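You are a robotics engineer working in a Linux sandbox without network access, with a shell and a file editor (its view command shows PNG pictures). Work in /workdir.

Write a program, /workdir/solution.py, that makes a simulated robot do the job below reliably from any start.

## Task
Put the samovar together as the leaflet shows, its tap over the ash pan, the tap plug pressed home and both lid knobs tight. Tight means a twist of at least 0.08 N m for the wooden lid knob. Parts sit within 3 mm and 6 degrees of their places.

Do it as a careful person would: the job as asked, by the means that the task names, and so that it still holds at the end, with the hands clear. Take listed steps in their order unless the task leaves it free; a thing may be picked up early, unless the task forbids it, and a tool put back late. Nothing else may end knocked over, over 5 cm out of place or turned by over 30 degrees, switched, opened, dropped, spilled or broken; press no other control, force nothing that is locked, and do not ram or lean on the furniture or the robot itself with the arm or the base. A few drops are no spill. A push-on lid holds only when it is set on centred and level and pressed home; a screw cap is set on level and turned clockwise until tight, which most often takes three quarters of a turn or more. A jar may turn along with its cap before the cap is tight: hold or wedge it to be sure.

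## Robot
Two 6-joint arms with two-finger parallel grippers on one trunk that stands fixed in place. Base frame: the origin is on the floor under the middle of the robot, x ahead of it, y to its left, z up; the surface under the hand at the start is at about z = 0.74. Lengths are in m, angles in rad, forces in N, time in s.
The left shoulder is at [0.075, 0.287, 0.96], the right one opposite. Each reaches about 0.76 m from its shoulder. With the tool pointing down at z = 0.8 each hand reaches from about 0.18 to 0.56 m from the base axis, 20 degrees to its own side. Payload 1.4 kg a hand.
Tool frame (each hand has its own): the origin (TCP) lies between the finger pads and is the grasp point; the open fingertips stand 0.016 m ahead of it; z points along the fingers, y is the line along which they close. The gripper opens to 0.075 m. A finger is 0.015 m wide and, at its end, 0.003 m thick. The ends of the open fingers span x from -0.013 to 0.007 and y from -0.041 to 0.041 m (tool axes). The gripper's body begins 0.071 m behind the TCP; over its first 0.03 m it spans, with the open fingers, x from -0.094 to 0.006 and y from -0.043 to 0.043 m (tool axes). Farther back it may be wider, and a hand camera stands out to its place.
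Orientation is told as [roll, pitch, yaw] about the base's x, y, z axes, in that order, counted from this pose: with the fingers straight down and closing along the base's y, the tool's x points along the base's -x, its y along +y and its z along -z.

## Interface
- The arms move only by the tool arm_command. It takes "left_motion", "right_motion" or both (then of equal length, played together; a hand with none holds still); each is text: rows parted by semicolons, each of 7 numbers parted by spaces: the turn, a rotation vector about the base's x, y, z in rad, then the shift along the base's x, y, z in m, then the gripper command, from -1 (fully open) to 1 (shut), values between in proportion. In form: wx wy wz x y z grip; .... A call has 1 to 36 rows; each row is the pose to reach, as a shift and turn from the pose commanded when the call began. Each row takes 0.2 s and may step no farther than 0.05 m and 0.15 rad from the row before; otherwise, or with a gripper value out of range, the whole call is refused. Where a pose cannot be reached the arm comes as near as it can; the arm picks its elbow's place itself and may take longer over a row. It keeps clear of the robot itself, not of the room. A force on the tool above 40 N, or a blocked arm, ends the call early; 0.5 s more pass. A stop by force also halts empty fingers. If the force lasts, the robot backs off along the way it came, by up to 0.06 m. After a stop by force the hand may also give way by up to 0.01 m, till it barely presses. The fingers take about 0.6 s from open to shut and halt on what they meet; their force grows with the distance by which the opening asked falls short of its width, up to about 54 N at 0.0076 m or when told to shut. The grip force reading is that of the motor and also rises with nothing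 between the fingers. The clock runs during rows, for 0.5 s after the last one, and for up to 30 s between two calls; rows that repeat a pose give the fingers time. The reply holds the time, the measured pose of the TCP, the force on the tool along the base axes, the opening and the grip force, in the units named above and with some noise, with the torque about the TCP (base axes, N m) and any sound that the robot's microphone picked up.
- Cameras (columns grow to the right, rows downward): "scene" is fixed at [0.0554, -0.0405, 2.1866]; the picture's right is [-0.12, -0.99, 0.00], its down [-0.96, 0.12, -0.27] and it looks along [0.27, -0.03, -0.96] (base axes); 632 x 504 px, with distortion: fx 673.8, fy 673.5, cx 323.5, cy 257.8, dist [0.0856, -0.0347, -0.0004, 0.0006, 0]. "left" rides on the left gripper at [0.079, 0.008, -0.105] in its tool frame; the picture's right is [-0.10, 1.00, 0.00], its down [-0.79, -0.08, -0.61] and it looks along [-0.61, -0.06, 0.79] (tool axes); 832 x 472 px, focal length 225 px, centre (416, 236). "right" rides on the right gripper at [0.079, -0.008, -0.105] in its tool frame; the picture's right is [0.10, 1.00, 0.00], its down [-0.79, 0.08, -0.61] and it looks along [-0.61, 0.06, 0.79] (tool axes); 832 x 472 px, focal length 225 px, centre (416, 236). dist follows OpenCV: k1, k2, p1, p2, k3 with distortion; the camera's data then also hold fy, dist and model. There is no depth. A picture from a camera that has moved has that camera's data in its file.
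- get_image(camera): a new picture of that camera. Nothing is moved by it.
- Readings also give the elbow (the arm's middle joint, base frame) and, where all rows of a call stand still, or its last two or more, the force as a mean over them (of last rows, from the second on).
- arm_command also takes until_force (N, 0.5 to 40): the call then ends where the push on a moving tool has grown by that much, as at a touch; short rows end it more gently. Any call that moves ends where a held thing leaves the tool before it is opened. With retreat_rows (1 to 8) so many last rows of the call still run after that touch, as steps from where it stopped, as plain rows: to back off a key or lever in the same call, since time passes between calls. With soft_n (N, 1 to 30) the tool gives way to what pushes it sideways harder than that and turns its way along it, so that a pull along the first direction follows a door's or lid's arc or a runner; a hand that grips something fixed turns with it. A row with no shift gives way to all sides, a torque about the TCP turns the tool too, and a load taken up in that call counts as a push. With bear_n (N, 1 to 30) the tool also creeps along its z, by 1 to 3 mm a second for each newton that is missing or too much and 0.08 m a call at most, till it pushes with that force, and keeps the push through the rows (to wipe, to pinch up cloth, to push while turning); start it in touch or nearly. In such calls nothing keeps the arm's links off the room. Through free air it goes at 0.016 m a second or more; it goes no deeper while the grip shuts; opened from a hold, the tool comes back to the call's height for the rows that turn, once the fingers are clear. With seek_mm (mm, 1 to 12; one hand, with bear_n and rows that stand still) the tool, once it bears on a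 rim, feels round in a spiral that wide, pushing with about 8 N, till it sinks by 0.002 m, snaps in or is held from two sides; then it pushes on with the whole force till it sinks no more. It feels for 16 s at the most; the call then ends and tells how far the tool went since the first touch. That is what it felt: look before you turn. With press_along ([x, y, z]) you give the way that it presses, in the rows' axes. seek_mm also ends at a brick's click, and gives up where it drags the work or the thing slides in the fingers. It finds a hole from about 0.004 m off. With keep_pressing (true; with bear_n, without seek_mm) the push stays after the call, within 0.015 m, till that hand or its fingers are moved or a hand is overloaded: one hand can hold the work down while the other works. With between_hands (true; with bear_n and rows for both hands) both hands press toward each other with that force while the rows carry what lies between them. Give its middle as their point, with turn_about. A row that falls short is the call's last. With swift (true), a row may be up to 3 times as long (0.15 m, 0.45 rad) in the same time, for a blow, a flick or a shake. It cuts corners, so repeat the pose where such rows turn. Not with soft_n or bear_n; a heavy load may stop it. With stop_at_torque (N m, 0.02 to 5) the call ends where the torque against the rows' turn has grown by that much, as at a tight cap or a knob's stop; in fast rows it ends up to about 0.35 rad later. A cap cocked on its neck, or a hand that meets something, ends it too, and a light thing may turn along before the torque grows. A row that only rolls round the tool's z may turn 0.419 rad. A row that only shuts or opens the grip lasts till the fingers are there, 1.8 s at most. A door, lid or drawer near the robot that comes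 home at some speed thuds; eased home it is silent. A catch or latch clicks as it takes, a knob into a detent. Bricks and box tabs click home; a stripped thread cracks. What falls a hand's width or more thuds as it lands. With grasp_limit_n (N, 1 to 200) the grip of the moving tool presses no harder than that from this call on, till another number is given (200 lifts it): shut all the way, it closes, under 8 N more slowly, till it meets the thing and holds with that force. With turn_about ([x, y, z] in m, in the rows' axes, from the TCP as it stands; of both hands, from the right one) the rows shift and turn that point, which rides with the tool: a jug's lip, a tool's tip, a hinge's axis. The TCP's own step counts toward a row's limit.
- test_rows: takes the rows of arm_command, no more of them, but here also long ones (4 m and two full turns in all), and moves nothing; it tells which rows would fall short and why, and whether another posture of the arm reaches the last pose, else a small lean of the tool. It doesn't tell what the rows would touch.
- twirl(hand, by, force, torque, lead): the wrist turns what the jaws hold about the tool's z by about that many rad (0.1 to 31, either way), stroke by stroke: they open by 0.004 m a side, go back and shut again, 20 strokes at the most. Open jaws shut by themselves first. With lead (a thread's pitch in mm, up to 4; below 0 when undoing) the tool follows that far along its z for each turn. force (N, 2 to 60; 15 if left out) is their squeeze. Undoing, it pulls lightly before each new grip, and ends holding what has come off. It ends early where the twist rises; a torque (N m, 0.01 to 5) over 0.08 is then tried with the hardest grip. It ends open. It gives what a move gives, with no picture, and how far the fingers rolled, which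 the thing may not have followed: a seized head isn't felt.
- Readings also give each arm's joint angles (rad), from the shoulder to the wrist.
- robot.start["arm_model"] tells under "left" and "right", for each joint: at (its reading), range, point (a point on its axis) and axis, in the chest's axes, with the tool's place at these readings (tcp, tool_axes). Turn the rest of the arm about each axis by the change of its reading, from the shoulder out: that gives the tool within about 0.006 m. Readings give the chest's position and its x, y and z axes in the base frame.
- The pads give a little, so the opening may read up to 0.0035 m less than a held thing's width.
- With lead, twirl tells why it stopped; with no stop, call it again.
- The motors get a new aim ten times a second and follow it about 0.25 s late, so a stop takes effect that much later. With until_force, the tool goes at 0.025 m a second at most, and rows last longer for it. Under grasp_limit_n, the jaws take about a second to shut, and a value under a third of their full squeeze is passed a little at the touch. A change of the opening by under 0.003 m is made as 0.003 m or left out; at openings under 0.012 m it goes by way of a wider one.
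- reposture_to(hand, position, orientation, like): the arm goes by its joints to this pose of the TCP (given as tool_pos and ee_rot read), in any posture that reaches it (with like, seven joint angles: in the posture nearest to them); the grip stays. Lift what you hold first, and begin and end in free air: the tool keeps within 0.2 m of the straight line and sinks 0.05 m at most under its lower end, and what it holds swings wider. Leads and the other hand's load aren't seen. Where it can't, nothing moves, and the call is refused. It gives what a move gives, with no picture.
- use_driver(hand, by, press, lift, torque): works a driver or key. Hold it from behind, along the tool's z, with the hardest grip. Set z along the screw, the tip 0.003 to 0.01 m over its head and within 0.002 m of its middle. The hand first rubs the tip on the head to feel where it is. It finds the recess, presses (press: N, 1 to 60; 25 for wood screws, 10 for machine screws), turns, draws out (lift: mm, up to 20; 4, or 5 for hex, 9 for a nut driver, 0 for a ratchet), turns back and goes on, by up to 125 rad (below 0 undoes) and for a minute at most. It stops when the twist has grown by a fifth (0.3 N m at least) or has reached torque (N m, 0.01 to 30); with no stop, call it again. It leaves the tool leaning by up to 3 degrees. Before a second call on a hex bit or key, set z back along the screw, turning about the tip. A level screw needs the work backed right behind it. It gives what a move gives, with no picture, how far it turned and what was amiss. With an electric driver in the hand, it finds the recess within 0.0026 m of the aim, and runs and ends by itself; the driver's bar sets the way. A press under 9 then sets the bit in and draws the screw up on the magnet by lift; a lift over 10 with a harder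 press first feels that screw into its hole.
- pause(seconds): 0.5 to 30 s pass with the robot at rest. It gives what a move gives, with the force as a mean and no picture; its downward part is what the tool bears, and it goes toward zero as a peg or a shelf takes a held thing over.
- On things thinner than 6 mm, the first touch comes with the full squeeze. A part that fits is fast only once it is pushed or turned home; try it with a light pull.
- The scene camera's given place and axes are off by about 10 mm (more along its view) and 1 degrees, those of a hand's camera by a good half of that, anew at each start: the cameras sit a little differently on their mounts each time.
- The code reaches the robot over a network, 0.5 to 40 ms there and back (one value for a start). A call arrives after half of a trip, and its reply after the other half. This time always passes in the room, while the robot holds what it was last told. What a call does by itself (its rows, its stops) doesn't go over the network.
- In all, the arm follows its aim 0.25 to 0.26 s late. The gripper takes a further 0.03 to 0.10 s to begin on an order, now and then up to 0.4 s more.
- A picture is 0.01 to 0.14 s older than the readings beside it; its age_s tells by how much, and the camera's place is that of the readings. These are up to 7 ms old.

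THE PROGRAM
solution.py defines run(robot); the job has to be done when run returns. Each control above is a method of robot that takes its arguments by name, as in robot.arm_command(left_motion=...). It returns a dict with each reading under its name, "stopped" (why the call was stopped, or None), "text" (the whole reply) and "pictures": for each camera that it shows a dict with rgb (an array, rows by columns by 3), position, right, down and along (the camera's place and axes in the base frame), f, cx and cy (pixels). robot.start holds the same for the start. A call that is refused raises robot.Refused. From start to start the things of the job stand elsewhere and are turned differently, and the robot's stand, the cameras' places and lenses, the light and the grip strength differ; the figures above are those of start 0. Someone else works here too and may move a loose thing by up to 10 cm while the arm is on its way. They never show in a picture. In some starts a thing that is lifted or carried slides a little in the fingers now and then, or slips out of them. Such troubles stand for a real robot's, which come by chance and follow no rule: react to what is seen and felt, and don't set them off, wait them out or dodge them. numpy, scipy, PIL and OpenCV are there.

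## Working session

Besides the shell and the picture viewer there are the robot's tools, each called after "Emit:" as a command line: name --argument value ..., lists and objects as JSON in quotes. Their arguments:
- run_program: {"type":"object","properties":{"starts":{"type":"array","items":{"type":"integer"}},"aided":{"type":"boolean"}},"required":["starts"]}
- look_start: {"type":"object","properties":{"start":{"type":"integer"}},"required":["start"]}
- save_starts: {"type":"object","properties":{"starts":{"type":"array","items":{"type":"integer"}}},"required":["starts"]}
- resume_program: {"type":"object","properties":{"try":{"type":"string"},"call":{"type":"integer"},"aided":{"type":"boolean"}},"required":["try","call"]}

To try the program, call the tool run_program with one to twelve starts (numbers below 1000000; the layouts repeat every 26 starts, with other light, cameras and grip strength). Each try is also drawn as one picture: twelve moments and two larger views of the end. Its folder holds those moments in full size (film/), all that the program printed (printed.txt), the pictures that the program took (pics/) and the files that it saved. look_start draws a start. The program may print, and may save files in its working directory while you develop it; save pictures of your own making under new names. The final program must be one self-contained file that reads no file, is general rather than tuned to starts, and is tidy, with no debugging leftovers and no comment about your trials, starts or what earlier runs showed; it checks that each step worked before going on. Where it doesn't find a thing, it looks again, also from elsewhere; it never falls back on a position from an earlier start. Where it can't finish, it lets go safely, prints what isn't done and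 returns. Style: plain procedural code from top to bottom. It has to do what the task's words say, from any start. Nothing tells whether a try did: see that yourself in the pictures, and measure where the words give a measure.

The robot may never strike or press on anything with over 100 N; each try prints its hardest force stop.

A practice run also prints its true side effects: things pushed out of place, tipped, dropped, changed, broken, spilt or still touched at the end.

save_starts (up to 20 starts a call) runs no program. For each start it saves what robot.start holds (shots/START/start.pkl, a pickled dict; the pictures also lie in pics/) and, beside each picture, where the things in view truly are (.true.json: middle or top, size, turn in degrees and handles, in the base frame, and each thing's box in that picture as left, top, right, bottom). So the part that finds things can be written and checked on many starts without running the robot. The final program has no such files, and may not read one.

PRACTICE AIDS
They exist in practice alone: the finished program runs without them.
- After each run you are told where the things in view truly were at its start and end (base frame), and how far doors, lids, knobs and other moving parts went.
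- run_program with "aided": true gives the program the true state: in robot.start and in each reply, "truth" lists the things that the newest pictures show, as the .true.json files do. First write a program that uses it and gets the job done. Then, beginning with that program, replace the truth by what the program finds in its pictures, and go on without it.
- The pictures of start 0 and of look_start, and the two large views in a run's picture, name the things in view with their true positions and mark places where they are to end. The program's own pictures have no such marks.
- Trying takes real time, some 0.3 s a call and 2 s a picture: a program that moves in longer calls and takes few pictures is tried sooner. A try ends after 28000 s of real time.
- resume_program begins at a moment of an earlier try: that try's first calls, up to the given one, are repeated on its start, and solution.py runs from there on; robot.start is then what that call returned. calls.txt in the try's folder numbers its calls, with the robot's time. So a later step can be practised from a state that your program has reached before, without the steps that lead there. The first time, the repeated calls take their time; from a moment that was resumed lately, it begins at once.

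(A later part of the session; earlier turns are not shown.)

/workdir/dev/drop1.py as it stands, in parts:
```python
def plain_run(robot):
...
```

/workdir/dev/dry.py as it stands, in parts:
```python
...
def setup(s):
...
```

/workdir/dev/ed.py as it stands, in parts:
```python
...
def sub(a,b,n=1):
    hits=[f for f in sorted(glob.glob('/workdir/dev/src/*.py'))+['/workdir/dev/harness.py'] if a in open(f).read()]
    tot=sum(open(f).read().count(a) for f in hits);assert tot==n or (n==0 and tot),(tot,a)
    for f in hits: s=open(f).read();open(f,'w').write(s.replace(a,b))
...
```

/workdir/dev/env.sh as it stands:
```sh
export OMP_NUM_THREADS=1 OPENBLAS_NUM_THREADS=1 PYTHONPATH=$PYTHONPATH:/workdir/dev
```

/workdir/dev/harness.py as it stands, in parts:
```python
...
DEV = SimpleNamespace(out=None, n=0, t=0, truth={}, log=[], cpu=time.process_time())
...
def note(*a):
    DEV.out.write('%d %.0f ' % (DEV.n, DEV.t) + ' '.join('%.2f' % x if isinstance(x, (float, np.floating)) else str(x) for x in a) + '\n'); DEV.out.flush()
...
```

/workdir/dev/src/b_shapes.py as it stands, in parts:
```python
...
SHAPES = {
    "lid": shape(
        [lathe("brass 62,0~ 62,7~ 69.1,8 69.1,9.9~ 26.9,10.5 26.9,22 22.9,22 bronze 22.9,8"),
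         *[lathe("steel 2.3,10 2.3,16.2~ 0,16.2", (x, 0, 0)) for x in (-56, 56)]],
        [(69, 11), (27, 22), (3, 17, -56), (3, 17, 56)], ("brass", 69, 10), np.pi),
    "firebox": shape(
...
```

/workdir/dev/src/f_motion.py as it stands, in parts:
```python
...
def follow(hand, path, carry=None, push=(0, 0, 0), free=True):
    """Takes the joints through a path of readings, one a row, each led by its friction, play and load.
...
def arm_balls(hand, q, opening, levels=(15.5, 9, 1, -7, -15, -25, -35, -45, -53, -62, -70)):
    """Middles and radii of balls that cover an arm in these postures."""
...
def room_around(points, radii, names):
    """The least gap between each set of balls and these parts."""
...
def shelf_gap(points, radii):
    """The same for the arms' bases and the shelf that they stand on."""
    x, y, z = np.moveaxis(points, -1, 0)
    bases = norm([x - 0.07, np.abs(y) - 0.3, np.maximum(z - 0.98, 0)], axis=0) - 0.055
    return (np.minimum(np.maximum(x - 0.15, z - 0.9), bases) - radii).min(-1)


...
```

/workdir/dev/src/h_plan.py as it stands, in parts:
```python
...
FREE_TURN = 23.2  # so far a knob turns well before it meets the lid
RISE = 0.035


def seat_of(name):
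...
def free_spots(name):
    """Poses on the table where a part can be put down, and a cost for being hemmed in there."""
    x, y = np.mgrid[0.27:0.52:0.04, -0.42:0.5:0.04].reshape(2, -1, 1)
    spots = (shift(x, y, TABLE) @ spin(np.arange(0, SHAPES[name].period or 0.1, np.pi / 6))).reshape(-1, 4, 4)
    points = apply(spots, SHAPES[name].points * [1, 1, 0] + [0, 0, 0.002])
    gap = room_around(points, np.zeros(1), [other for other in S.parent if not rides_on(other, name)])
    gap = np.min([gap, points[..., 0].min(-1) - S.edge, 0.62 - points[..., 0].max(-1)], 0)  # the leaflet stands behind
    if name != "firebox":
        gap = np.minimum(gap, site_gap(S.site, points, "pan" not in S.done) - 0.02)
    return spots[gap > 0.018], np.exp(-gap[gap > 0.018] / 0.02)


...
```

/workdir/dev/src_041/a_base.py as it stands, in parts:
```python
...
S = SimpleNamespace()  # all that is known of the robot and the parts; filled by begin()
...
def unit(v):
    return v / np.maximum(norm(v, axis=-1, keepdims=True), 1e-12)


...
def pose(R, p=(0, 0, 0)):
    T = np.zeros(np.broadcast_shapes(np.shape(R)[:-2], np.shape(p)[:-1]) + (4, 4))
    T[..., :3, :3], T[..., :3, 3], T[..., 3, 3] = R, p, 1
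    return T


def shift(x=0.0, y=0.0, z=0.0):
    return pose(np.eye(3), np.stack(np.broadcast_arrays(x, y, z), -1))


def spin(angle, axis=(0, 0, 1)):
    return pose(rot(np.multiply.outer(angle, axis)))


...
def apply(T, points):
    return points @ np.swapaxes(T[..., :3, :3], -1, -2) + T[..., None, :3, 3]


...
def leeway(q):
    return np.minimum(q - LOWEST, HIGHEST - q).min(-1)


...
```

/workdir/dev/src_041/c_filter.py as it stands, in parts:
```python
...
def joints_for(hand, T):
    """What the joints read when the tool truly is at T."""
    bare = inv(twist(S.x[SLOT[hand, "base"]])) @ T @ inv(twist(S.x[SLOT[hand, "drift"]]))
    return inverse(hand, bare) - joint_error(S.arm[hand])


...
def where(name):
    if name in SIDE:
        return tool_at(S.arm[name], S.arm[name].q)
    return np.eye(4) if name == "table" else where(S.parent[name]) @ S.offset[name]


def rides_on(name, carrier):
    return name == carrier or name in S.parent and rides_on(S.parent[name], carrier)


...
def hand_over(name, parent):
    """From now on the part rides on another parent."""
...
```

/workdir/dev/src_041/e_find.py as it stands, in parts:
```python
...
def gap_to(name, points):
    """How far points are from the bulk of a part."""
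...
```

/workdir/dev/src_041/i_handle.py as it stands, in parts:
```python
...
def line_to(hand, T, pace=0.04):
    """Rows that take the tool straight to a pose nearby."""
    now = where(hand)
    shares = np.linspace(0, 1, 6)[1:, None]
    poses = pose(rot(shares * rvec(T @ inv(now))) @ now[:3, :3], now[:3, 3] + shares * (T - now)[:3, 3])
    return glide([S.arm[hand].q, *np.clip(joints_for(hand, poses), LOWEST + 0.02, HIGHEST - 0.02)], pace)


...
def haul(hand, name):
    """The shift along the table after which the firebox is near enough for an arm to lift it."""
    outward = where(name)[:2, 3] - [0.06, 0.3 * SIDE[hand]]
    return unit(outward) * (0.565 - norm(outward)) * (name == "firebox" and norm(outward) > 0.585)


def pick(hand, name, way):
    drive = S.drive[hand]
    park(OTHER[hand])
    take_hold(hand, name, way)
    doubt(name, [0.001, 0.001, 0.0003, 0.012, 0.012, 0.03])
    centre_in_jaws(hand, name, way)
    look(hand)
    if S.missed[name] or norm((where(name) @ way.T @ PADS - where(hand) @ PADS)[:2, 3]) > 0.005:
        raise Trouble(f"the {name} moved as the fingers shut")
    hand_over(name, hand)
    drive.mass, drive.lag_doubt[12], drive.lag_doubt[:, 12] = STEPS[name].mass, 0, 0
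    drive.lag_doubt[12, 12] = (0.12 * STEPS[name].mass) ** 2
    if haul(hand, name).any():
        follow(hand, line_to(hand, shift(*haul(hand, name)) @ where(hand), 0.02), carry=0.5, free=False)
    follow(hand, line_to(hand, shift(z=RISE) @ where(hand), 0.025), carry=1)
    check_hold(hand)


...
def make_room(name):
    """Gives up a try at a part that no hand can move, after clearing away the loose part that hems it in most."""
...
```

View /tmp/a.png

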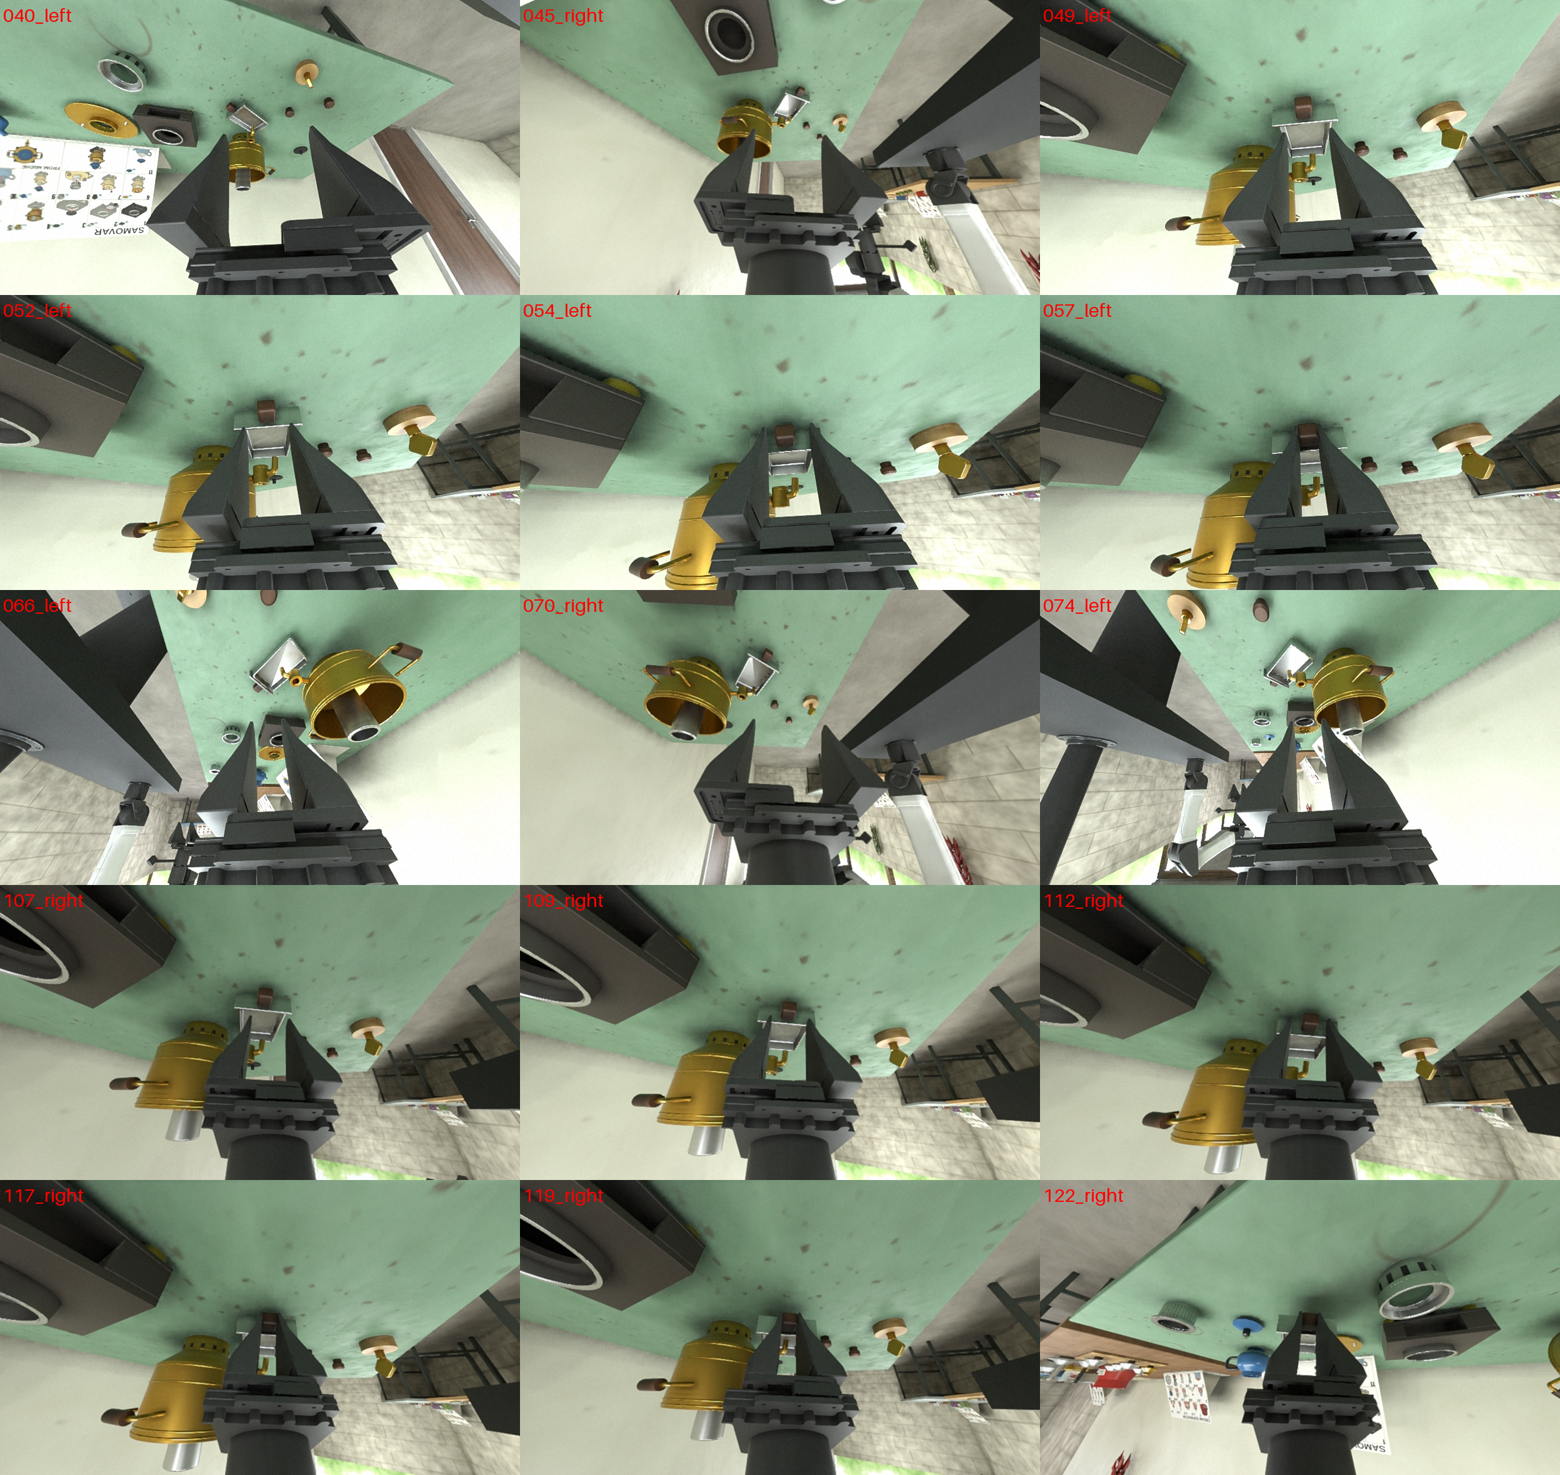

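```bash
cd /workdir/dev; cat src/e_find.py; grep -n "def gap_to" -A14 src/*.py | cut -d- -f3- ; grep -n "def shift" -A6 src/a_base.py; grep -n "def apply" -A4 src/a_base.py; grep -n "def joints_for" -A12 src/*.py | cut -d- -f3-; cat ed.py; cat mock.sh; sed -n 1,80p mock.py
```

```text
# ---------------------------------------------------------------- finding the parts

GRID = np.mgrid[0.14:0.88:0.003, -0.68:0.72:0.003].transpose(1, 2, 0)
# The tilts (degrees) at which a part that has fallen over comes to rest: about its x or, below zero, about its y.
RESTS = {"grate": (144, 180), "plug": (94, -78), "knob 1": (82, 180), "knob 2": (82, 180), "crown": (80, 180),
         "teapot": (50, 120, 180), "strainer": (79, 180), "cap": (138, 180)}


def standing(across, turn, wobble=0.002):
    """The doubt about a part that rests on something level."""
    return [across, across, 0.0002 + wobble / 80, wobble, wobble, turn]


def grounded(name, T):
    """Turns of a part about its middle, each at the height at which it then rests on a top at z = 0."""
    points = SHAPES[name].edges[:, :3]
    T = T @ shift(z=-SHAPES[name].height / 2)
    return shift(z=points[:, 2].min() - apply(T, points)[..., 2].min(-1)) @ T


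def disc_sum(image, radius):
    reach = int(radius / 3)
    return cv2.filter2D(image, -1, np.float32(np.hypot(*np.mgrid[-reach:reach + 1, -reach:reach + 1]) <= radius / 3))


def tone_map(views, tone, height):
    """How much each place of the grid, at this height over the table, shows a tone, and how well it is seen."""
    total, weight = np.zeros((2, *GRID.shape[:2]), np.float32)
    for view in views:
        p = apply(inv(camera_frame(view.arm)[0]), np.insert(GRID, 2, TABLE + height / 1000, 2))
        uv = project(p)
        sharpness = in_sight(view, uv) / np.maximum(np.einsum("...i,...i", p, p), 0.08) ** 2
        total += sharpness * likeness(view, uv, TONE[tone])
        weight += sharpness
    return total / (weight + 0.5), weight / (weight + 0.5)


def find_edge(views):
    """How far ahead of the robot the table begins."""
    green, seen = tone_map(views, "table", 0)
    rows = (green - 0.4 * seen - 0.01)[GRID[:, 0, 0] < 0.34][:, np.abs(GRID[0, :, 1]) < 0.4]
    return GRID[np.cumsum(rows.sum(1)).argmin() + 1, 0, 0]


def blobs(views, tone, radius, height):
    """Places on the table with a patch of this tone and size, the likeliest first."""
    patch = tone_map(views, tone, height)[0] * (GRID[..., 0] > S.edge - 0.005)
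    inner, outer = (disc_sum(patch, r) for r in (radius, 1.35 * radius + 6))
    score = (inner - 0.8 * (outer - inner)) / (np.pi * radius ** 2 / 9)
    peaks = (score == cv2.dilate(score, np.ones((11, 11)))) & (score > 0.1)
    return GRID[peaks][np.argsort(-score[peaks])]


def gap_to(name, points):
    """How far points are from the bulk of a part."""
    p = apply(inv(where(name)), points)[..., None, :]
    bulk = SHAPES[name].bulk
    aside = norm(np.maximum(np.abs(p[..., :2] - bulk[:, 2:4]) - bulk[:, 4:], 0), axis=-1) - bulk[:, 0]
    above = np.maximum(p[..., 2] - bulk[:, 1], -p[..., 2])
    return (np.hypot(np.maximum(aside, 0), np.maximum(above, 0)) + np.minimum(np.maximum(aside, above), 0)).min(-1)


def slot_turn(fits):
    """The quarter turn of the firebox that brings its slot, darker than the wall beside it, to the front."""
    turns, evidence = np.radians([0, 90, -90, 180]), np.array([0.01, 0, 0, 0])
    x, z = np.mgrid[-.052:.052:53j, .025:.035:6j].reshape(2, -1)
    for (view, T), (i, turn) in product(fits, enumerate(turns)):
        points = apply(T @ spin(turn), np.c_[x, np.full(len(x), -0.06), z])
        facing = unit(points.mean(0)) @ (T @ spin(turn))[:3, 1]
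        shown = in_sight(view, project(points)) & (cast(neighbours(view, "firebox", T), points)[0] > 1)
        if facing > 0.15 and shown.mean() > 0.75:
            light = np.log((sample(view.fine, project(points)) * view.gain).mean(1) + 10)
            wall, slot = light[shown & (np.abs(x) > 0.037)], light[shown & (np.abs(x) < 0.031)]
            darker = np.percentile(wall, 25) - np.percentile(slot, 15)
            evidence[i] += min(facing, 0.6) * (np.clip(darker, 0, 0.6) - 0.2)
    note("turn", "slot", evidence * 10)  # DEV
    return turns[evidence.argmax()]


def best_turn(name, fits, turns=None):
    """The turn about its own axis with which a part, and any knobs on it, go best with these pictures and poses."""
    if name == "firebox":
        return slot_turn(fits)
    period = SHAPES[name].period
    if turns is None:
        turns = np.arange(0, period, period / 72)
    marks = {name: np.eye(4), **{knob: S.offset[knob] for knob in KNOBS if S.parent.get(knob) == name}}
    evidence = np.zeros(len(turns))
    for (view, T), (mark, offset) in product(fits, marks.items()):
        others = neighbours(view, mark, T @ offset)
        for i, U in enumerate(T @ spin(turns) @ offset):
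            edges, step, weight = outline(view, SHAPES[mark], U, others)
            uv, normal, _ = edge_pixels(edges, U)
            evidence[i] += (edge_offsets(view, uv, normal, step, 1.0)[1] - np.where(step.any(1), 0.25, 0.1)) @ weight
    note("turn", name, np.degrees(turns[evidence.argmax()]), evidence.max() - evidence[np.abs(turns).argmin()], np.sort(evidence[(evidence >= np.roll(evidence, 1)) & (evidence >= np.roll(evidence, -1))] - evidence.max())[::-1][1:4])  # DEV
    return wrap(turns[(evidence - np.abs(wrap(turns, period))).argmax()], period)


def find_stud(name, views):
    """Moves the estimate of the lid so that a knob's stud lies on the grey spot that it makes against the brass."""
    turns, shifts = np.mgrid[-.4:.4:201j, -.002:.002:21j].reshape(2, -1)
    moves = spin(turns) @ shift(x=shifts)
    feet = (moves @ STEPS[name].seat)[:, :3, 3]
    evidence = -0.03 * (np.minimum((turns / 0.018) ** 2, 4) + (shifts / 0.0007) ** 2)
    for view in views:
        T = expect(view, "lid")[0]
        across = unit(np.cross(feet - inv(T)[:3, 3], [0, 0, 1]))
        spot = 0
        for height in np.arange(-0.006, 0.0125, 0.0015):
            line = feet + [0, 0, height] + np.multiply.outer(np.linspace(-0.0042, 0.0042, 12), across)
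            yellow = sample(view.fine, project(apply(T, line))) * view.gain @ [0.5, 0.5, -1]
            bands = np.maximum(yellow, 0).reshape(4, 3, -1).mean(1) + 15
            spot += np.sqrt(np.maximum(1 - bands[1:3] / bands[::3], 0).prod(0))
        evidence += spot / max(spot.max(), 1.5)
    note("stud", np.degrees(turns[evidence.argmax()]), shifts[evidence.argmax()] * 1000, evidence.max())  # DEV
    S.offset["lid"] = S.offset["lid"] @ moves[evidence.argmax()]


def examine(views, name, T, spread):
    """Fits a part near T in the pictures that show that place best. Gives a score, the pose and the fits."""
    cameras = [camera_frame(view.arm)[0] for view in views]
    worth = np.array([colour_match(view, name, inv(C) @ T)[1] ** 2 / max(norm((C - T)[:3, 3]), 0.25)
                      for view, C in zip(views, cameras)])
    scores, fits = [], []
    for i in np.argsort(-worth)[:5]:
        if worth[i] > max(0.8, 0.5 * worth.max()):
            declare(name, "table", T, spread)
            fitted = fit_part(views[i], name, *expect(views[i], name)[:2])
            del S.parent[name]
            if fitted:
                scores.append(fitted.score * colour_match(views[i], name, fitted.T)[0])
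                fits.append((views[i], fitted.T))
                if scores[-1] == max(scores):
                    found = cameras[i] @ fitted.T
                    T = shift(*found[:2, 3], T[2, 3]) @ spin(yaw_of(found @ inv(T))) @ pose(T[:3, :3])
    return np.mean(scores or 0), T, fits


def match(views, name, T, least):
    """The best fit of a part that rests near T with that tilt, facing any way."""
    form, leans = SHAPES[name], TIPPED < tilt_of(T) < 3
    wobble = 0.06 if leans else 0.002
    score, best, fits = examine(views, name, T, standing(0.004 + form.radius / 12, 0.001))
    if fits and (leans or name in ("firebox", "pan", "plug")):
        middle = shift(*apply(T, form.middle)[0])
        turns = spin(np.arange(0, np.pi / 2 if name == "firebox" else 2 * np.pi, np.pi / 12))
        tries = [examine([fits[0][0]], name, U, standing(0.008, 0.1, wobble))
                 for U in middle @ turns @ inv(middle) @ T @ shift(y=-form.bulk[0, 3])]
        tries.sort(key=lambda t: -t[0])
        tries = [examine(views, name, t[1], standing(0.004, 0.05, wobble)) for t in tries[:3]]
        score, best, fits = max(tries, key=lambda t: t[0])
    if form.period and name not in ("pan", "plug") and score > least / 2:
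        score, best, fits = examine(views, name, best @ spin(best_turn(name, fits)), standing(0.004, 0.05, wobble))
    note("find", name, T[:2, 3] * 100, best[:2, 3] * 100, "tilt %.0f toward %.0f" % (np.degrees(tilt_of(best)), np.degrees(np.arctan2(best[1, 2], best[0, 2]))), score, len(fits))  # DEV
    return score, best, fits


def find(views, name, least, fallen=False):
    """Searches pictures for a part that stands on the table, or may have fallen over, and declares it if found."""
    form = SHAPES[name]
    known = dict(S.parent), dict(S.offset)
    S.parent = {other: parent for other, parent in S.parent.items() if not rides_on(other, name)}
    found = [(0, None, None)]
    for tilt in 0, *RESTS.get(name, ()) * fallen:
        rest = grounded(name, spin(np.radians(tilt), (tilt >= 0, tilt < 0, 0)))
        tone, radius, height = form.blob
        if name == "plug" and not tilt:
            poses = [where("block") @ shift(z=0.004)] if "block" in S.parent else []
        else:
            poses = [shift(*xy, TABLE) @ rest
                     for xy in blobs(views, tone, radius, 1200 * apply(rest, form.middle)[0, 2] if tilt else height)
                     if all(gap_to(other, np.array([[*xy, TABLE + 0.003]]))[0] > 0.003 for other in S.parent)]
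        for rank, T in enumerate(poses[:3 if tilt else 8]):
            if rank < (1 if tilt else 3) or max(f[0] for f in found) < 0.45:
                found.append(match(views, name, T, least))
    score, T, _ = max(found, key=lambda f: f[0])
    S.parent, S.offset = known
    if score > least:
        S.missed[name] = 0
        if name == "plug" and tilt_of(T) < TIPPED:
            in_block = shift(z=0.004) @ spin(yaw_of(inv(where("block")) @ T))
            declare(name, "block", in_block, [.0004, .0004, .0003, .015, .015, .2])
        else:
            declare(name, "table", T, standing(0.004, 0.05, 0.06 if TIPPED < tilt_of(T) < 3 else 0.002))
    return score > least


src/e_find.py:54:def gap_to(name, points):
    """How far points are from the bulk of a part."""
    p = apply(inv(where(name)), points)[..., None, :]
    bulk = SHAPES[name].bulk
    aside = norm(np.maximum(np.abs(p[..., :2] - bulk[:, 2:4]) - bulk[:, 4:], 0), axis=-1) - bulk[:, 0]
    above = np.maximum(p[..., 2] - bulk[:, 1], -p[..., 2])
    return (np.hypot(np.maximum(aside, 0), np.maximum(above, 0)) + np.minimum(np.maximum(aside, above), 0)).min(-1)


def slot_turn(fits):
    """The quarter turn of the firebox that brings its slot, darker than the wall beside it, to the front."""
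    turns, evidence = np.radians([0, 90, -90, 180]), np.array([0.01, 0, 0, 0])
    x, z = np.mgrid[-.052:.052:53j, .025:.035:6j].reshape(2, -1)
    for (view, T), (i, turn) in product(fits, enumerate(turns)):
        points = apply(T @ spin(turn), np.c_[x, np.full(len(x), -0.06), z])
53:def shift(x=0.0, y=0.0, z=0.0):
54-    return pose(np.eye(3), np.stack(np.broadcast_arrays(x, y, z), -1))
55-
56-
57-def spin(angle, axis=(0, 0, 1)):
58-    return pose(rot(np.multiply.outer(angle, axis)))
59-
78:def apply(T, points):
79-    return points @ np.swapaxes(T[..., :3, :3], -1, -2) + T[..., None, :3, 3]
80-
81-
82-def adjoint(T):
src/c_filter.py:32:def joints_for(hand, T):
    """What the joints read when the tool truly is at T."""
    bare = inv(twist(S.x[SLOT[hand, "base"]])) @ T @ inv(twist(S.x[SLOT[hand, "drift"]]))
    return inverse(hand, bare) - joint_error(S.arm[hand])


def tool_frame(arm):
    """The tool's pose, and how it shifts and turns with the filter's state."""
    T, J = tool_at(arm, arm.q), np.zeros((6, len(S.x)))
    screws = jacobian(arm.hand, arm.q + joint_error(arm), np.zeros(3))
    for kind, block in zip(ARM_DOUBT, [np.eye(6), screws, screws * arm.strain, screws * arm.torque, adjoint(T)]):
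        J[:, SLOT[arm.hand, kind]] = block
    return T, J
import glob
def sub(a,b,n=1):
    hits=[f for f in sorted(glob.glob('/workdir/dev/src/*.py'))+['/workdir/dev/harness.py'] if a in open(f).read()]
    tot=sum(open(f).read().count(a) for f in hits);assert tot==n or (n==0 and tot),(tot,a)
    for f in hits: s=open(f).read();open(f,'w').write(s.replace(a,b))
def redef(name,text):
    import re
    for f in sorted(glob.glob('/workdir/dev/src/*.py')):
        s=open(f).read();m=re.search(r'^def %s\(.*?(?=^\S|\Z)'%name,s,re.S|re.M)
        if m: open(f,'w').write(s[:m.start()]+(text.strip('\n')+'\n\n\n' if text.strip() else '')+s[m.end():]);return
    raise KeyError(name)
(python mock.py $(seq 0 2 25) > /tmp/d0.txt 2>&1 & python mock.py $(seq 1 2 25) > /tmp/d1.txt 2>&1; wait); cat /tmp/d0.txt /tmp/d1.txt
"""whole job without vision or physics"""
exec(open('dry.py').read().split('if __name__')[0])
real_follow=follow
def follow(hand,path,carry=None,push=0,free=True):
    q=np.clip(path[-1],LOWEST,HIGHEST)
    if abs(q-path[-1]).max()>.01: OUT.append('limit:%s:%s'%(S.focus,sys._getframe(1).f_code.co_name))
    if sys._getframe(1).f_code.co_name=='screw' and S.turned[S.focus]>25 and not free: q[5]-=.05;S.offset['lid']=S.offset['lid']@spin(-.2);S.offset['boiler']=S.offset['boiler']@spin(-.08)
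    S.arm[hand]=SimpleNamespace(**{**vars(S.arm[hand]),'q':q});DEV.n+=1;DEV.t+=.2*len(path)+.5
    S.snapped=True
    return {'text':'snap',hand+'_wrist_torque':[0,0,.1+.5*(S.focus in KNOBS and S.turned[S.focus]>25)]}
def set_grip(hand,o): S.drive[hand].opening=min(o,OPEN);S.arm[hand].opening=min(o,OPEN) or S.drive[hand].way.width-.001
def look(*h): return dict.fromkeys(S.parent,True)
def check_hold(*a): return {}
def meets_body(*a): return False
def best_turn(*a): return 0
def find_stud(*a): pass
def survey(): pass
def compare(): pass
def versus(*a): pass
v0=vantage
def vantage(*a,**k):
    q=v0(*a,**k)
    if q is None: OUT.append('novantage:%s:%s'%(S.focus,sys._getframe(1).f_code.co_name))
    return q
import collections
DEV.last=collections.defaultdict(lambda:[0,0,0])
b0=begin
for s in map(int,sys.argv[1:]):
    OUT=[];DEV.n=DEV.t=DEV.troubles=0;t0=time.time();begin=b0;setup(s);S.view=type('D',(dict,),{'__missing__':lambda s,k:None})();hand_over('plug','block');begin=lambda r:None
    try: plain_run(None)
    except Exception: print(traceback.format_exc()[-500:])
    print(s,(S.site[:2,3]*100).round().astype(int),round(np.degrees(yaw_of(S.site)))%360,len(S.done),'%.0f'%DEV.t,*sorted(set(OUT)),flush=True)
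```

```bash
cd /workdir/dev; . env.sh; cat > e1.py <<'EOF'
from ed import *
sub('''def pick(hand, name, way):
    drive = S.drive[hand]
''','''def draw_out(hand, name, way):
    """The shift along the table that takes a part out from under a tap or a handle, which a straight lift would tip."""
    taller = [other for other in ("boiler", "teapot") if SHAPES[other].height > SHAPES[name].height]
    others = [other for other in S.parent if other not in (name, *taller)]
    shifts = np.multiply.outer(np.arange(0, 0.1, 0.01), spin(np.arange(16) * np.pi / 8)[:, :3, 0])
    poses = pose(np.eye(3), shifts) @ where(name)
    points = apply(poses, SHAPES[name].points)
    out = room_around(points, np.zeros(1), taller)
    if S.parent[name] != "table" or out[0, 0] > 0.006:
        return np.zeros(3)
    q = joints_for(hand, poses @ way.T)
    balls = arm_balls(hand, q, way.width)
    gaps = np.array([out, room_around(points, np.zeros(1), others), BACK - points[..., 0].max(-1),
                     room_around(*balls, others + taller), shelf_gap(*balls), leeway(q) / 10])
    free = np.cumprod((gaps > np.minimum(gaps[:, :1] - 0.002, 0.008)).all(0), 0)
    out = np.where(free, np.minimum(out, 0.015), -1)
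    if out.max() < 0.002 and S.attempt < 6:
        make_room(name)
    note("draw", name, shifts.reshape(-1, 3)[out.argmax()] * 1000, out[0, 0] * 1000, out.max() * 1000)  # DEV
    return shifts.reshape(-1, 3)[out.argmax()]


def pick(hand, name, way):
    drive, drawn = S.drive[hand], draw_out(hand, name, way)
''')
sub('''    if haul(hand, name).any():
        follow(hand, line_to(hand, shift(*haul(hand, name)) @ where(hand), 0.02), carry=0.5, free=False)
''','''    for slide in filter(any, (drawn, haul(hand, name))):
        follow(hand, line_to(hand, shift(*slide) @ where(hand), 0.02), carry=0.5, free=False)
''')
sub('''    gap = np.min([gap, points[..., 0].min(-1) - S.edge, 0.62 - points[..., 0].max(-1)], 0)  # the leaflet stands behind
''','''    gap = np.min([gap, points[..., 0].min(-1) - S.edge, BACK - points[..., 0].max(-1)], 0)
''')
sub('''RISE = 0.035
''','''RISE = 0.035
BACK = 0.62  # the leaflet stands behind this x
''')
EOF
python e1.py; grep -n "BACK" src/*.py | head; cat dry.py | head -60; sed -n 40,100p src/a_base.py
```

```text
src/h_plan.py:48:BACK = 0.62  # the leaflet stands behind this x
src/h_plan.py:166:    gap = np.min([gap, points[..., 0].min(-1) - S.edge, BACK - points[..., 0].max(-1)], 0)
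src/i_handle.py:130:    gaps = np.array([out, room_around(points, np.zeros(1), others), BACK - points[..., 0].max(-1),
"""plans every layout from the truth, without the robot"""
exec(open('rp.py').read());load()
import json
def setup(s):
    DEV.out=open('/tmp/notes%d.txt'%os.getpid(),'w');DEV.replay=1
    begin(SimpleNamespace(start=pickle.load(open('/workdir/shots/%d/start.pkl'%s,'rb'))))
    seen={}
    for k in s,s+26:
      for f in glob.glob('/workdir/shots/%d/pics/*.true.json'%k):
        d=json.load(open(f))
        for t in d['things'] if isinstance(d,dict) else d:
            if t['name'] in TRUE_NAMES: seen[t['name'],tuple(np.round(t['centre'],2))]=t
    for t in seen.values():
        n=TRUE_NAMES[t['name']]
        if n=='knob': n='knob 2' if 'knob 1' in S.parent and norm(where('knob 1')-true_pose(t))>.02 else 'knob 1'
        declare(n,'table',true_pose(t),standing(.001,.01))
    for h in SIDE: S.arm[h].q=parked(h)
    S.edge=np.clip(np.mean([where(n)[0,3] for n in S.parent])-.215,.18,.24)
    return [n for n in SHAPES if n not in S.parent]
if __name__=='__main__':
  for s in map(int,sys.argv[1:]):
    m=setup(s)
    if m: print(s,'unknown',m);continue
    t0=time.time();out=[]
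    try:
        bl=choose_site();t1=time.time()-t0
        for name,aside in [(n,True) for n in bl]+[(n,False) for n in STEPS]:
            S.failed=[]
            for _ in range(3):
                hand,way,place,final=plan(name,aside);declare(name,'table',place,standing(.001,.01))
                c=float(open(DEV.out.name).read().split('\n')[-2].replace('knob ','knob').split()[4])
                out.append('%s%s%s%s'%(name[:4] if name[0]!='k' else 'k'+name[-1],hand[0].upper(),'' if final else '>',' %.0f!'%c if c>6.5 else ''))
                if final or aside: break
            if not aside: S.done.append(name)
    except Trouble as e: out.append(str(e))
    print(s,(S.site[:2,3]*100).round().astype(int),round(np.degrees(yaw_of(S.site)))%360,len(out),' '.join(out),'%.0f/%.0fs'%(t1,time.time()-t0),flush=True)
    return Rotation.from_rotvec(v.reshape(-1, 3)).as_matrix().reshape(*v.shape, 3)


def rvec(R):
    return Rotation.from_matrix(R[..., :3, :3]).as_rotvec()


def pose(R, p=(0, 0, 0)):
    T = np.zeros(np.broadcast_shapes(np.shape(R)[:-2], np.shape(p)[:-1]) + (4, 4))
    T[..., :3, :3], T[..., :3, 3], T[..., 3, 3] = R, p, 1
    return T


def shift(x=0.0, y=0.0, z=0.0):
    return pose(np.eye(3), np.stack(np.broadcast_arrays(x, y, z), -1))


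def spin(angle, axis=(0, 0, 1)):
    return pose(rot(np.multiply.outer(angle, axis)))


def twist(x):
    return pose(rot(x[3:]), x[:3])


def yaw_of(T):
    return np.arctan2(T[..., 1, 0] - T[..., 0, 1], T[..., 0, 0] + T[..., 1, 1])


def tilt_of(T):
    return np.arccos(np.clip(T[..., 2, 2], -1, 1))


def squared(T):
    """A pose without its tilt, unless that is so large that the thing has tipped over."""
    return T if tilt_of(T) > TIPPED else shift(*T[:3, 3]) @ spin(yaw_of(T))


def apply(T, points):
    return points @ np.swapaxes(T[..., :3, :3], -1, -2) + T[..., None, :3, 3]


def adjoint(T):
    """Takes a small shift and turn from the axes of T to those that T is given in."""
    R = T[:3, :3]
    return np.block([[R, np.cross(T[:3, 3], R.T).T], [np.zeros((3, 3)), R]])


# ---------------------------------------------------------------- the arms' build

PIVOTS = np.array([[.06, 0, .96], [.08, 0, .96], [.08, 0, 1.224], [.325, 0, 1.284], [.399, 0, 1.284], [.399, 0, 1.284]])
AXES = np.array([[0, 0, 1.], [0, 1, 0], [0, 1, 0], [0, 1, 0], [0, 0, -1], [1, 0, 0]])
FLANGE = pose([[0, 0, 1], [0, 1, 0], [-1, 0, 0]], [.5653, 0, 1.24])
LOWEST = np.array([-2.58, -1.536, -1.25, -1.536, -1.536, -2.059])
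HIGHEST = np.array([2.58, 2.059, 1.483, 1.536, 1.536, 2.059])
DOWN = np.diag([-1., 1, -1, 1])
PADS = shift(0.001, 0, 0.010)


def links(hand, q):
    """How each of the six links is displaced from the posture in which all angles are zero."""
```

```bash
cd /workdir/dev; cat mv.py; cat rp.py | head -30; cat harness.py | head -120
```

```text
exec(open('rp.py').read());load()
for run in sys.argv[1:]:
    last={};tcp={}
    for i,e in enumerate(entries(run)):
        r=e if i==0 else e[2]
        if isinstance(r,str): continue
        for h in SIDE:
            if h+'_tool_pos' in r: tcp[h]=np.array(r[h+'_tool_pos'])
        for t in r.get('truth') or [] if i==0 or e[0]=='get_image' else []:
            n=TRUE_NAMES.get(t['name']);c=np.array(t['centre'])
            if not n: continue
            if n=='knob':
                ks=[k for k in last if k.startswith('knob')]
                n='knob%d'%len(ks) if len(ks)<2 and all(norm(last[k][0]-c)>.01 for k in ks) else min(ks,key=lambda k:norm(last[k][0]-c)-(1 if last[k][2]<.05 and all(norm(last[j][0]-c)>.005 for j in ks) else 0))
            d=min(norm(p-c) for p in tcp.values())
            if n in last and norm(last[n][0]-c)>.004 and last[n][2]>(.1 if n=='boiler' else .07): print(run,n,'calls',last[n][1],i,(c-last[n][0])*1000,'tilt',t['tilt'],'hand',round(d,2))
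            last[n]=c,i,d
"""replay: exec(open('rp.py').read()); replay(run, stop=call number, cur=True for the current sources)"""
import glob,pickle,io,sys,os
NOTES=os.environ.get('NOTES','/tmp/notes.txt')
class Halt(BaseException): pass
def load(run=None):
    exec(open(open(run+'/source.txt').read()).read() if run else ''.join(open(f).read() for f in sorted(glob.glob('/workdir/dev/src/[a-z]_*.py')))+open('/workdir/dev/harness.py').read(),globals())
def rdir(run): return sorted(glob.glob('/workdir/runs/'+run.replace('_','_start')))[-1]
def entries(run):
    for name in sorted(glob.glob(rdir(run)+'/log.pkl*')):
        f=open(name,'rb')
        while f.peek(1): yield pickle.load(f)
class Fake:
    class Refused(Exception): pass
    def __init__(s,run,stop): s.it=entries(run);s.start=next(s.it);s.stop=stop;keep_truth(s.start)
    def __getattr__(s,k):
        def call(**kw):
            if DEV.n>=s.stop: raise Halt
            DEV.n+=1;k0,kw0,r=next(s.it,(None,)*3)
            if k0!=k or kw0.get('camera')!=kw.get('camera') or set(kw0)!=set(kw): print('diverged at',DEV.n,k0,k);raise Halt
            if isinstance(r,str): raise s.Refused(r)
            for p in r['pictures'].values(): p['rgb']=cv2.imdecode(p['rgb'],1);DEV.rgb=p['rgb'];DEV.cam=kw.get('camera')
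            DEV.t=r.get('time',DEV.t);DEV.last=r
            if k=='get_image': keep_truth(r)
            return r
        return call
def replay(run,stop=1e9,cur=False,hook=None):
    load(None if cur else rdir(run));DEV.replay=1;DEV.out=open(NOTES,'w')
    if hook: hook()
    try: plain_run(Fake(run,stop))
    except Halt: pass


# ======== development harness
import pickle, os, time, sys, glob, traceback
np.set_printoptions(precision=1, suppress=True, linewidth=200, formatter={'float': lambda x: '%.1f' % x})
cv2.setNumThreads(1)
DEV = SimpleNamespace(out=None, n=0, t=0, truth={}, log=[], cpu=time.process_time())
TRUE_NAMES = {'samovar firebox': 'firebox', 'ash pan': 'pan', 'fire grate': 'grate', 'brass boiler': 'boiler', 'boiler lid': 'lid', 'teapot crown': 'crown', 'enamel teapot': 'teapot', 'tea strainer': 'strainer', 'enamel teapot lid': 'cap', 'tap plug': 'plug', 'wooden lid knob': 'knob', 'key block': 'block'}
def note(*a):
    DEV.out.write('%d %.0f ' % (DEV.n, DEV.t) + ' '.join('%.2f' % x if isinstance(x, (float, np.floating)) else str(x) for x in a) + '\n'); DEV.out.flush()
def true_pose(t):
    n = TRUE_NAMES[t['name']]
    return shift(*t['centre'][:2], t['foot_top_z'][0]) @ spin(np.radians(t['yaw'])) @ shift(*{'boiler': [0, .026, 0], 'teapot': [.0007, 0, 0]}.get(n, [0, 0, 0]))
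def keep_truth(r):
    new = {}
    for t in r.get('truth') or []:
        if t['name'] in TRUE_NAMES: new.setdefault(TRUE_NAMES[t['name']], []).append(t)
    if len(new.get('knob', [])) == 1 and 'knob' in DEV.truth:
        far = max(DEV.truth['knob'], key=lambda t: norm(np.subtract(t['centre'], new['knob'][0]['centre'])))
        if norm(np.subtract(far['centre'], new['knob'][0]['centre'])) > .02: new['knob'].append(far)
    DEV.truth.update(new); DEV.fresh = new
def true_of(name):
    return min(DEV.truth[name.split()[0]], key=lambda t: norm((true_pose(t) - where(name))[:3, 3]))
def compare():
    E = {n: np.r_[(where(n) - true_pose(true_of(n)))[:2, 3] * 1000, np.degrees(wrap(yaw_of(where(n)) - yaw_of(true_pose(true_of(n))), SHAPES[n].period or 1e-9))] for n in S.parent if n.split()[0] in DEV.truth}
    A = np.array([[[1, 0, -where(n)[1, 3]], [0, 1, where(n)[0, 3]]] for n in E]); b = np.array([e[:2] for e in E.values()]); w = np.ones(len(E))
    for _ in range(20):
        x = np.linalg.lstsq((A * w[:, None, None]).reshape(-1, 3), (b * w[:, None]).ravel(), rcond=None)[0]; r = norm(b - A @ x, axis=1); w = 1 / np.sqrt(1 + r * r / 4)
    s = 'gauge %s median %.1f ' % (x, np.median(r)) + ' '.join('%s(%.0fmm %.0fdeg)' % (n, d, E[n][2]) for n, d in zip(E, r) if d > 4 or abs(E[n][2]) > 5) + ' missing %s' % [n for n in SHAPES if n not in S.parent]
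    note('compare', s); print(s)
def versus(name, parent):
    if name.split()[0] in DEV.truth and parent in DEV.truth:
        a, b = inv(true_pose(true_of(parent))) @ true_pose(true_of(name)), inv(where(parent)) @ where(name)
        if not SHAPES[parent].period: a = spin(yaw_of(true_pose(true_of(parent))) - yaw_of(where(parent))) @ a
        note('versus', name, 'true', a[:3, 3] * 1000, 'yaw %.0f tilt %.0f' % (np.degrees(yaw_of(a)), true_of(name)['tilt']), 'mine', b[:3, 3] * 1000, np.degrees(rvec(b)))
def tell(*names, camera=None):
    if camera and getattr(DEV, 'chatty', 0): S.robot.get_image(camera=camera)
    if not camera or getattr(DEV, 'chatty', 0): note('TRUE', *['%s %s yaw %.0f tilt %.0f;' % (n, true_pose(true_of(n))[:3, 3] * 1000 - [0, 0, 740], true_of(n)['yaw'], true_of(n)['tilt']) for n in names if n.split()[0] in DEV.fresh])
def checkpoint(label):
    if not getattr(DEV, 'replay', 0): pickle.dump({k: v for k, v in vars(S).items() if k not in ('robot', 'view', 'views')}, open('state_%d.pkl' % DEV.n, 'wb'))
    note('CHECKPOINT', label)
def verdict():
    out = []
    for n in S.done[1:]:
        p = STEPS[n].parent; P = true_pose(true_of(p))
        if p == 'crown': P = shift(*P[:3, 3]) @ spin(yaw_of(true_pose(true_of('boiler'))))
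        if p == 'lid': P = P @ spin(np.pi * (abs(wrap(yaw_of(P) - yaw_of(where('lid')))) > 1.57))
        a = inv(P @ STEPS[n].seat) @ true_pose(true_of(n)); d = norm(a[:3, 3]) * 1000; y = np.degrees(wrap(yaw_of(a), SHAPES[n].period or 1e-9)); t = true_of(n)['tilt']
        note('VERDICT', n, a[:3, 3] * 1000, y, t)
        if d > 2.3 or abs(y) > 3.5 or t > 2: out.append('%s %s %.0fdeg tilt%.0f' % (n, a[:3, 3] * 1000, y, t))
    print('done', len(S.done), 'off:', *out)
class Spy:
    def __init__(s, robot):
        s.r = robot; s.start = robot.start; s.Refused = robot.Refused; keep_truth(robot.start)
        s.f = open('log.pkl', 'wb'); pickle.dump(dict(robot.start), s.f)
    def __getattr__(s, k):
        def call(**kw):
            DEV.n += 1
            if s.f.tell() > 3e7: s.f.close(); s.f = open('log.pkl.%04d' % DEV.n, 'wb')
            try: r = getattr(s.r, k)(**kw)
            except s.Refused as e:
                note('REFUSED', k, e); pickle.dump((k, kw, str(e)), s.f); raise
            DEV.t = r.get('time', DEV.t); DEV.last = r
            if k == 'get_image': keep_truth(r)
            elif k == 'test_rows': 'body' in r['text'] and note('REPLY test body')
            elif r['stopped'] or 'reach' in r['text'] or any('sound' in x or 'hear' in x for x in r): note('REPLY', k, r['stopped'], [l for l in r['text'].split('\n') if not l.startswith(('left_', 'right_', 'chest', 'time'))])
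            pickle.dump((k, kw, {**r, 'pictures': {c: {**p, 'rgb': cv2.imencode('.png', p['rgb'], [cv2.IMWRITE_PNG_COMPRESSION, 1])[1]} for c, p in r['pictures'].items()}}), s.f); s.f.flush()
            return r
        return call
plain_run = run
def run(robot):
    DEV.out = open('notes.txt', 'w')
    try: plain_run(Spy(robot))
    except Trouble as e: print('TROUBLE', e)
    except Exception: print(traceback.format_exc()[-120:]); note(traceback.format_exc())
    try: verdict()
    except Exception: print(traceback.format_exc()[-200:])
    print('calls', DEV.n, 'time', DEV.t, 'cpu %.0f' % (time.process_time() - DEV.cpu))
```

```bash
cd /workdir/dev; . env.sh; cat > push.py <<'EOF'
"""mock job in which each part is pushed to awkward free spots before its step"""
exec(open('mock.py').read().split('b0=begin')[0])
import copy
from scipy.spatial import cKDTree
def vantage(*a,**k): return None
def find_again(name): S.missed[name]=0
def checkpoint(*a): pass
n0=note
def note(*a):
    if a[0]=='draw': OUT.append('draw%s %.0f>%.0f'%(a[2][:2].round().astype(int),a[3],a[4]))
    if a[0]=='TROUBLE': OUT.append('T:'+str(a[1])[:28]); DEV.troubles=0
    if a[0]=='TRACE': real_print(a[1][-400:])
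real_print=print
def print(*a,**k): pass
pk0=pick
def pick(hand,name,way):
    pk0(hand,name,way);OUT.append('+'+name)
def free(name,T):
    p=apply(T,SHAPES[name].edges[::3,:3])
    if p[:,0].min()<S.edge+.01 or T[0,3]>.58 or abs(T[1,3])>.52: return -1
    if min(norm(T[:2,3]-[.06,.3*s]) for s in (-1,1))>.56: return -1
    g=1
    for o in S.parent:
        if rides_on(o,name): continue
        e=apply(where(o),SHAPES[o].edges[::3,:3])
        if cKDTree(e).query(p)[0].min()<.01: return -1
        if norm((where(o)-T)[:2,3])<max(SHAPES[o].blob[1],SHAPES[name].blob[1])/1000: return -1
        g=min(g,gap_to(o,p).min()-SHAPES[o].height/5+.1)
    return g
p0=persist
rng=np.random.default_rng(int(os.environ.get('SEED',0)))
def persist(name,aside=False):
    global OUT
    keep=copy.deepcopy({k:v for k,v in vars(S).items() if k not in('view','robot')})
    mover='block' if name=='plug' else name
    c=[shift(*rng.uniform(.05,.09)*unit(rng.normal(size=2)))@where(mover)@spin(rng.uniform(-.3,.3)) for _ in range(6)]
    c=sorted([(free(mover,T),i,T) for i,T in enumerate(c)]);c=[x for x in c if x[0]>-1][:1]
    for g,_,T in c:
        S.offset[mover]=T;OUT=[]
        try: p0(name,aside);ok='ok'
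        except Trouble as e: ok='FAIL'
        STAT[ok]+=1
        if ok!='ok' or any(o[0] in 'dT' for o in OUT): real_print(' ',s,name,'aside'*aside,(T[:2,3]*100).round(),ok,*OUT[:9],flush=True)
        vars(S).update(copy.deepcopy(keep))
    OUT=[];p0(name,aside)
    if any(o[0] in 'dT' for o in OUT): real_print('  PLAIN',s,name,*OUT)
b0=begin;STAT=collections.Counter()
for s in map(int,sys.argv[1:]):
    OUT=[];DEV.n=DEV.t=DEV.troubles=0;t0=time.time();begin=b0;setup(s);S.view=type('D',(dict,),{'__missing__':lambda s,k:None})();hand_over('plug','block');begin=lambda r:None
    plain_run(None)
    if len(S.done)<12: real_print(s,'done',len(S.done))
real_print(STAT)
EOF
time timeout 570 python push.py $(seq 0 12)
```

```text
  0 pan  [56.0 29.0] ok draw[-14  14] 5>15 +pan
  3 firebox  [48.0 13.0] ok draw[-28 -28] -9>15 +firebox
  4 knob 1  [21.0 -2.0] ok +knob 1 T:the right arm has no free wa +knob 1
  6 grate  [58.0 39.0] ok T:no hand could get at the gra +boiler T:no hand could get at the gra +grate
  7 pan  [47.0 38.0] ok draw[ 0 30] -10>15 +pan
  8 cap  [38.0 -9.0] FAIL T:no hand could get at the cap T:no hand could get at the cap T:no hand could get at the cap T:no hand could get at the cap T:no hand could get at the cap T:no hand could get at the cap T:no hand could get at the cap T:no hand could get at the cap T:no hand could get at the cap
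  11 knob 1  [39.0 8.0] FAIL T:no hand could get at the kno T:no hand could get at the kno T:no hand could get at the kno T:no hand could get at the kno T:no hand could get at the kno T:no hand could get at the kno T:no hand could get at the kno T:no hand could get at the kno T:no hand could get at the kno
Counter({'ok': 164, 'FAIL': 2})
real	7m8.189s
user	7m5.942s
sys	0m1.946s
```

```bash
cd /workdir/runs; for d in 03[67]_* 04[01]_*; do grep -h -m1 -E "not where it was|has been moved" $d/printed.txt; done | sort | uniq -c | sort -rn; echo; cat 03[67]_*/printed.txt 04[01]_*/printed.txt | grep -E "^Trying|^Looking" | sed 's/row [0-9]*/row N/' | cut -c1-110 | sort | uniq -c | sort -rn | head -40
```

```text
      5 Trying again, since the pan is not where it was.
      5 Trying again, since the knob 1 is not where it was.
      4 Trying again, since the boiler is not where it was.
      3 Trying again, since the knob 2 is not where it was.
      1 Trying again, since the teapot is not where it was.
      1 Trying again, since the knob 2 has been moved.
      1 Trying again, since the grate is not where it was.
      1 Trying again, since the firebox is not where it was.
      1 Trying again, since the crown is not where it was.

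     12 Trying again, since the boiler was not found.
      6 Trying again, since the pan is not where it was.
      6 Trying again, since the knob 2 does not go in.
      6 Trying again, since the knob 1 is not where it was.
      5 Trying again, since the left arm stopped in row N (left hand): the held thing left the tool.
      5 Trying again, since the knob 1 does not go in.
      5 Trying again, since the boiler is not where it was.
      3 Trying again, since the right arm stopped in row N (right hand): the held thing left the tool.
      3 Trying again, since the left arm fell short.
      3 Trying again, since the knob 2 is not where it was.
      3 Trying again, since the knob 2 has been moved.
      2 Trying again, since the left arm stopped in row N (left hand): the force on the tool passed its limit at 40 N 
      1 Trying again, since the teapot is not where it was.
      1 Trying again, since the strainer moved as the fingers shut.
      1 Trying again, since the pan was not found.
      1 Trying again, since the knob 1 moved as the fingers shut.
      1 Trying again, since the grate is not where it was.
      1 Trying again, since the firebox is not where it was.
      1 Trying again, since the firebox does not sit right.
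      1 Trying again, since the fingers missed the knob 1.
      1 Trying again, since the crown is not where it was.
      1 Trying again, since no hand could get at the plug and bring it to its place.
      1 Trying again, since no hand could get at the pan and bring it to its place.
      1 Looking from where the camera is, since the right arm fell short.
```

```bash
cd /workdir/dev; . env.sh; time timeout 570 python push.py $(seq 13 25)
```

```text
  13 firebox  [52.0 5.0] ok draw[-40   0] -9>15 +firebox
  15 pan  [56.0 50.0] FAIL T:no hand could get at the pan +grate T:no hand could get at the pan T:no hand could get at the pan +boiler T:no hand could get at the pan T:no hand could get at the pan +boiler T:no hand could get at the pan
  17 pan  [53.0 36.0] ok draw[ 8 18] 1>15 +pan
  18 grate  [58.0 38.0] ok draw[ 0 30] 0>15 +grate
  19 strainer  [40.0 8.0] FAIL T:no hand could get at the str T:no hand could get at the str T:no hand could get at the str T:no hand could get at the str T:no hand could get at the str T:no hand could get at the str T:no hand could get at the str T:no hand could get at the str T:no hand could get at the str
  20 knob 1  [40.0 8.0] FAIL T:no hand could get at the kno T:no hand could get at the kno T:no hand could get at the kno T:no hand could get at the kno T:no hand could get at the kno T:no hand could get at the kno T:no hand could get at the kno T:no hand could get at the kno T:no hand could get at the kno
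  20 knob 2  [40.0 15.0] FAIL T:no hand could get at the kno T:no hand could get at the kno T:no hand could get at the kno T:no hand could get at the kno T:no hand could get at the kno T:no hand could get at the kno T:no hand could get at the kno T:no hand could get at the kno T:no hand could get at the kno
  21 pan  [50.0 21.0] ok draw[ 0 50] -9>15 +pan
  22 firebox  [55.0 6.0] ok draw[-50   0] -9>15 +firebox
  24 pan aside [40.0 22.0] ok T:no hand could get at the pan +boiler T:no hand could get at the pan +pan
  24 pan  [51.0 44.0] ok draw[ 0 30] -3>15 +pan +pan
Counter({'ok': 160, 'FAIL': 4})
real	6m1.490s
user	5m59.205s
sys	0m2.080s
```

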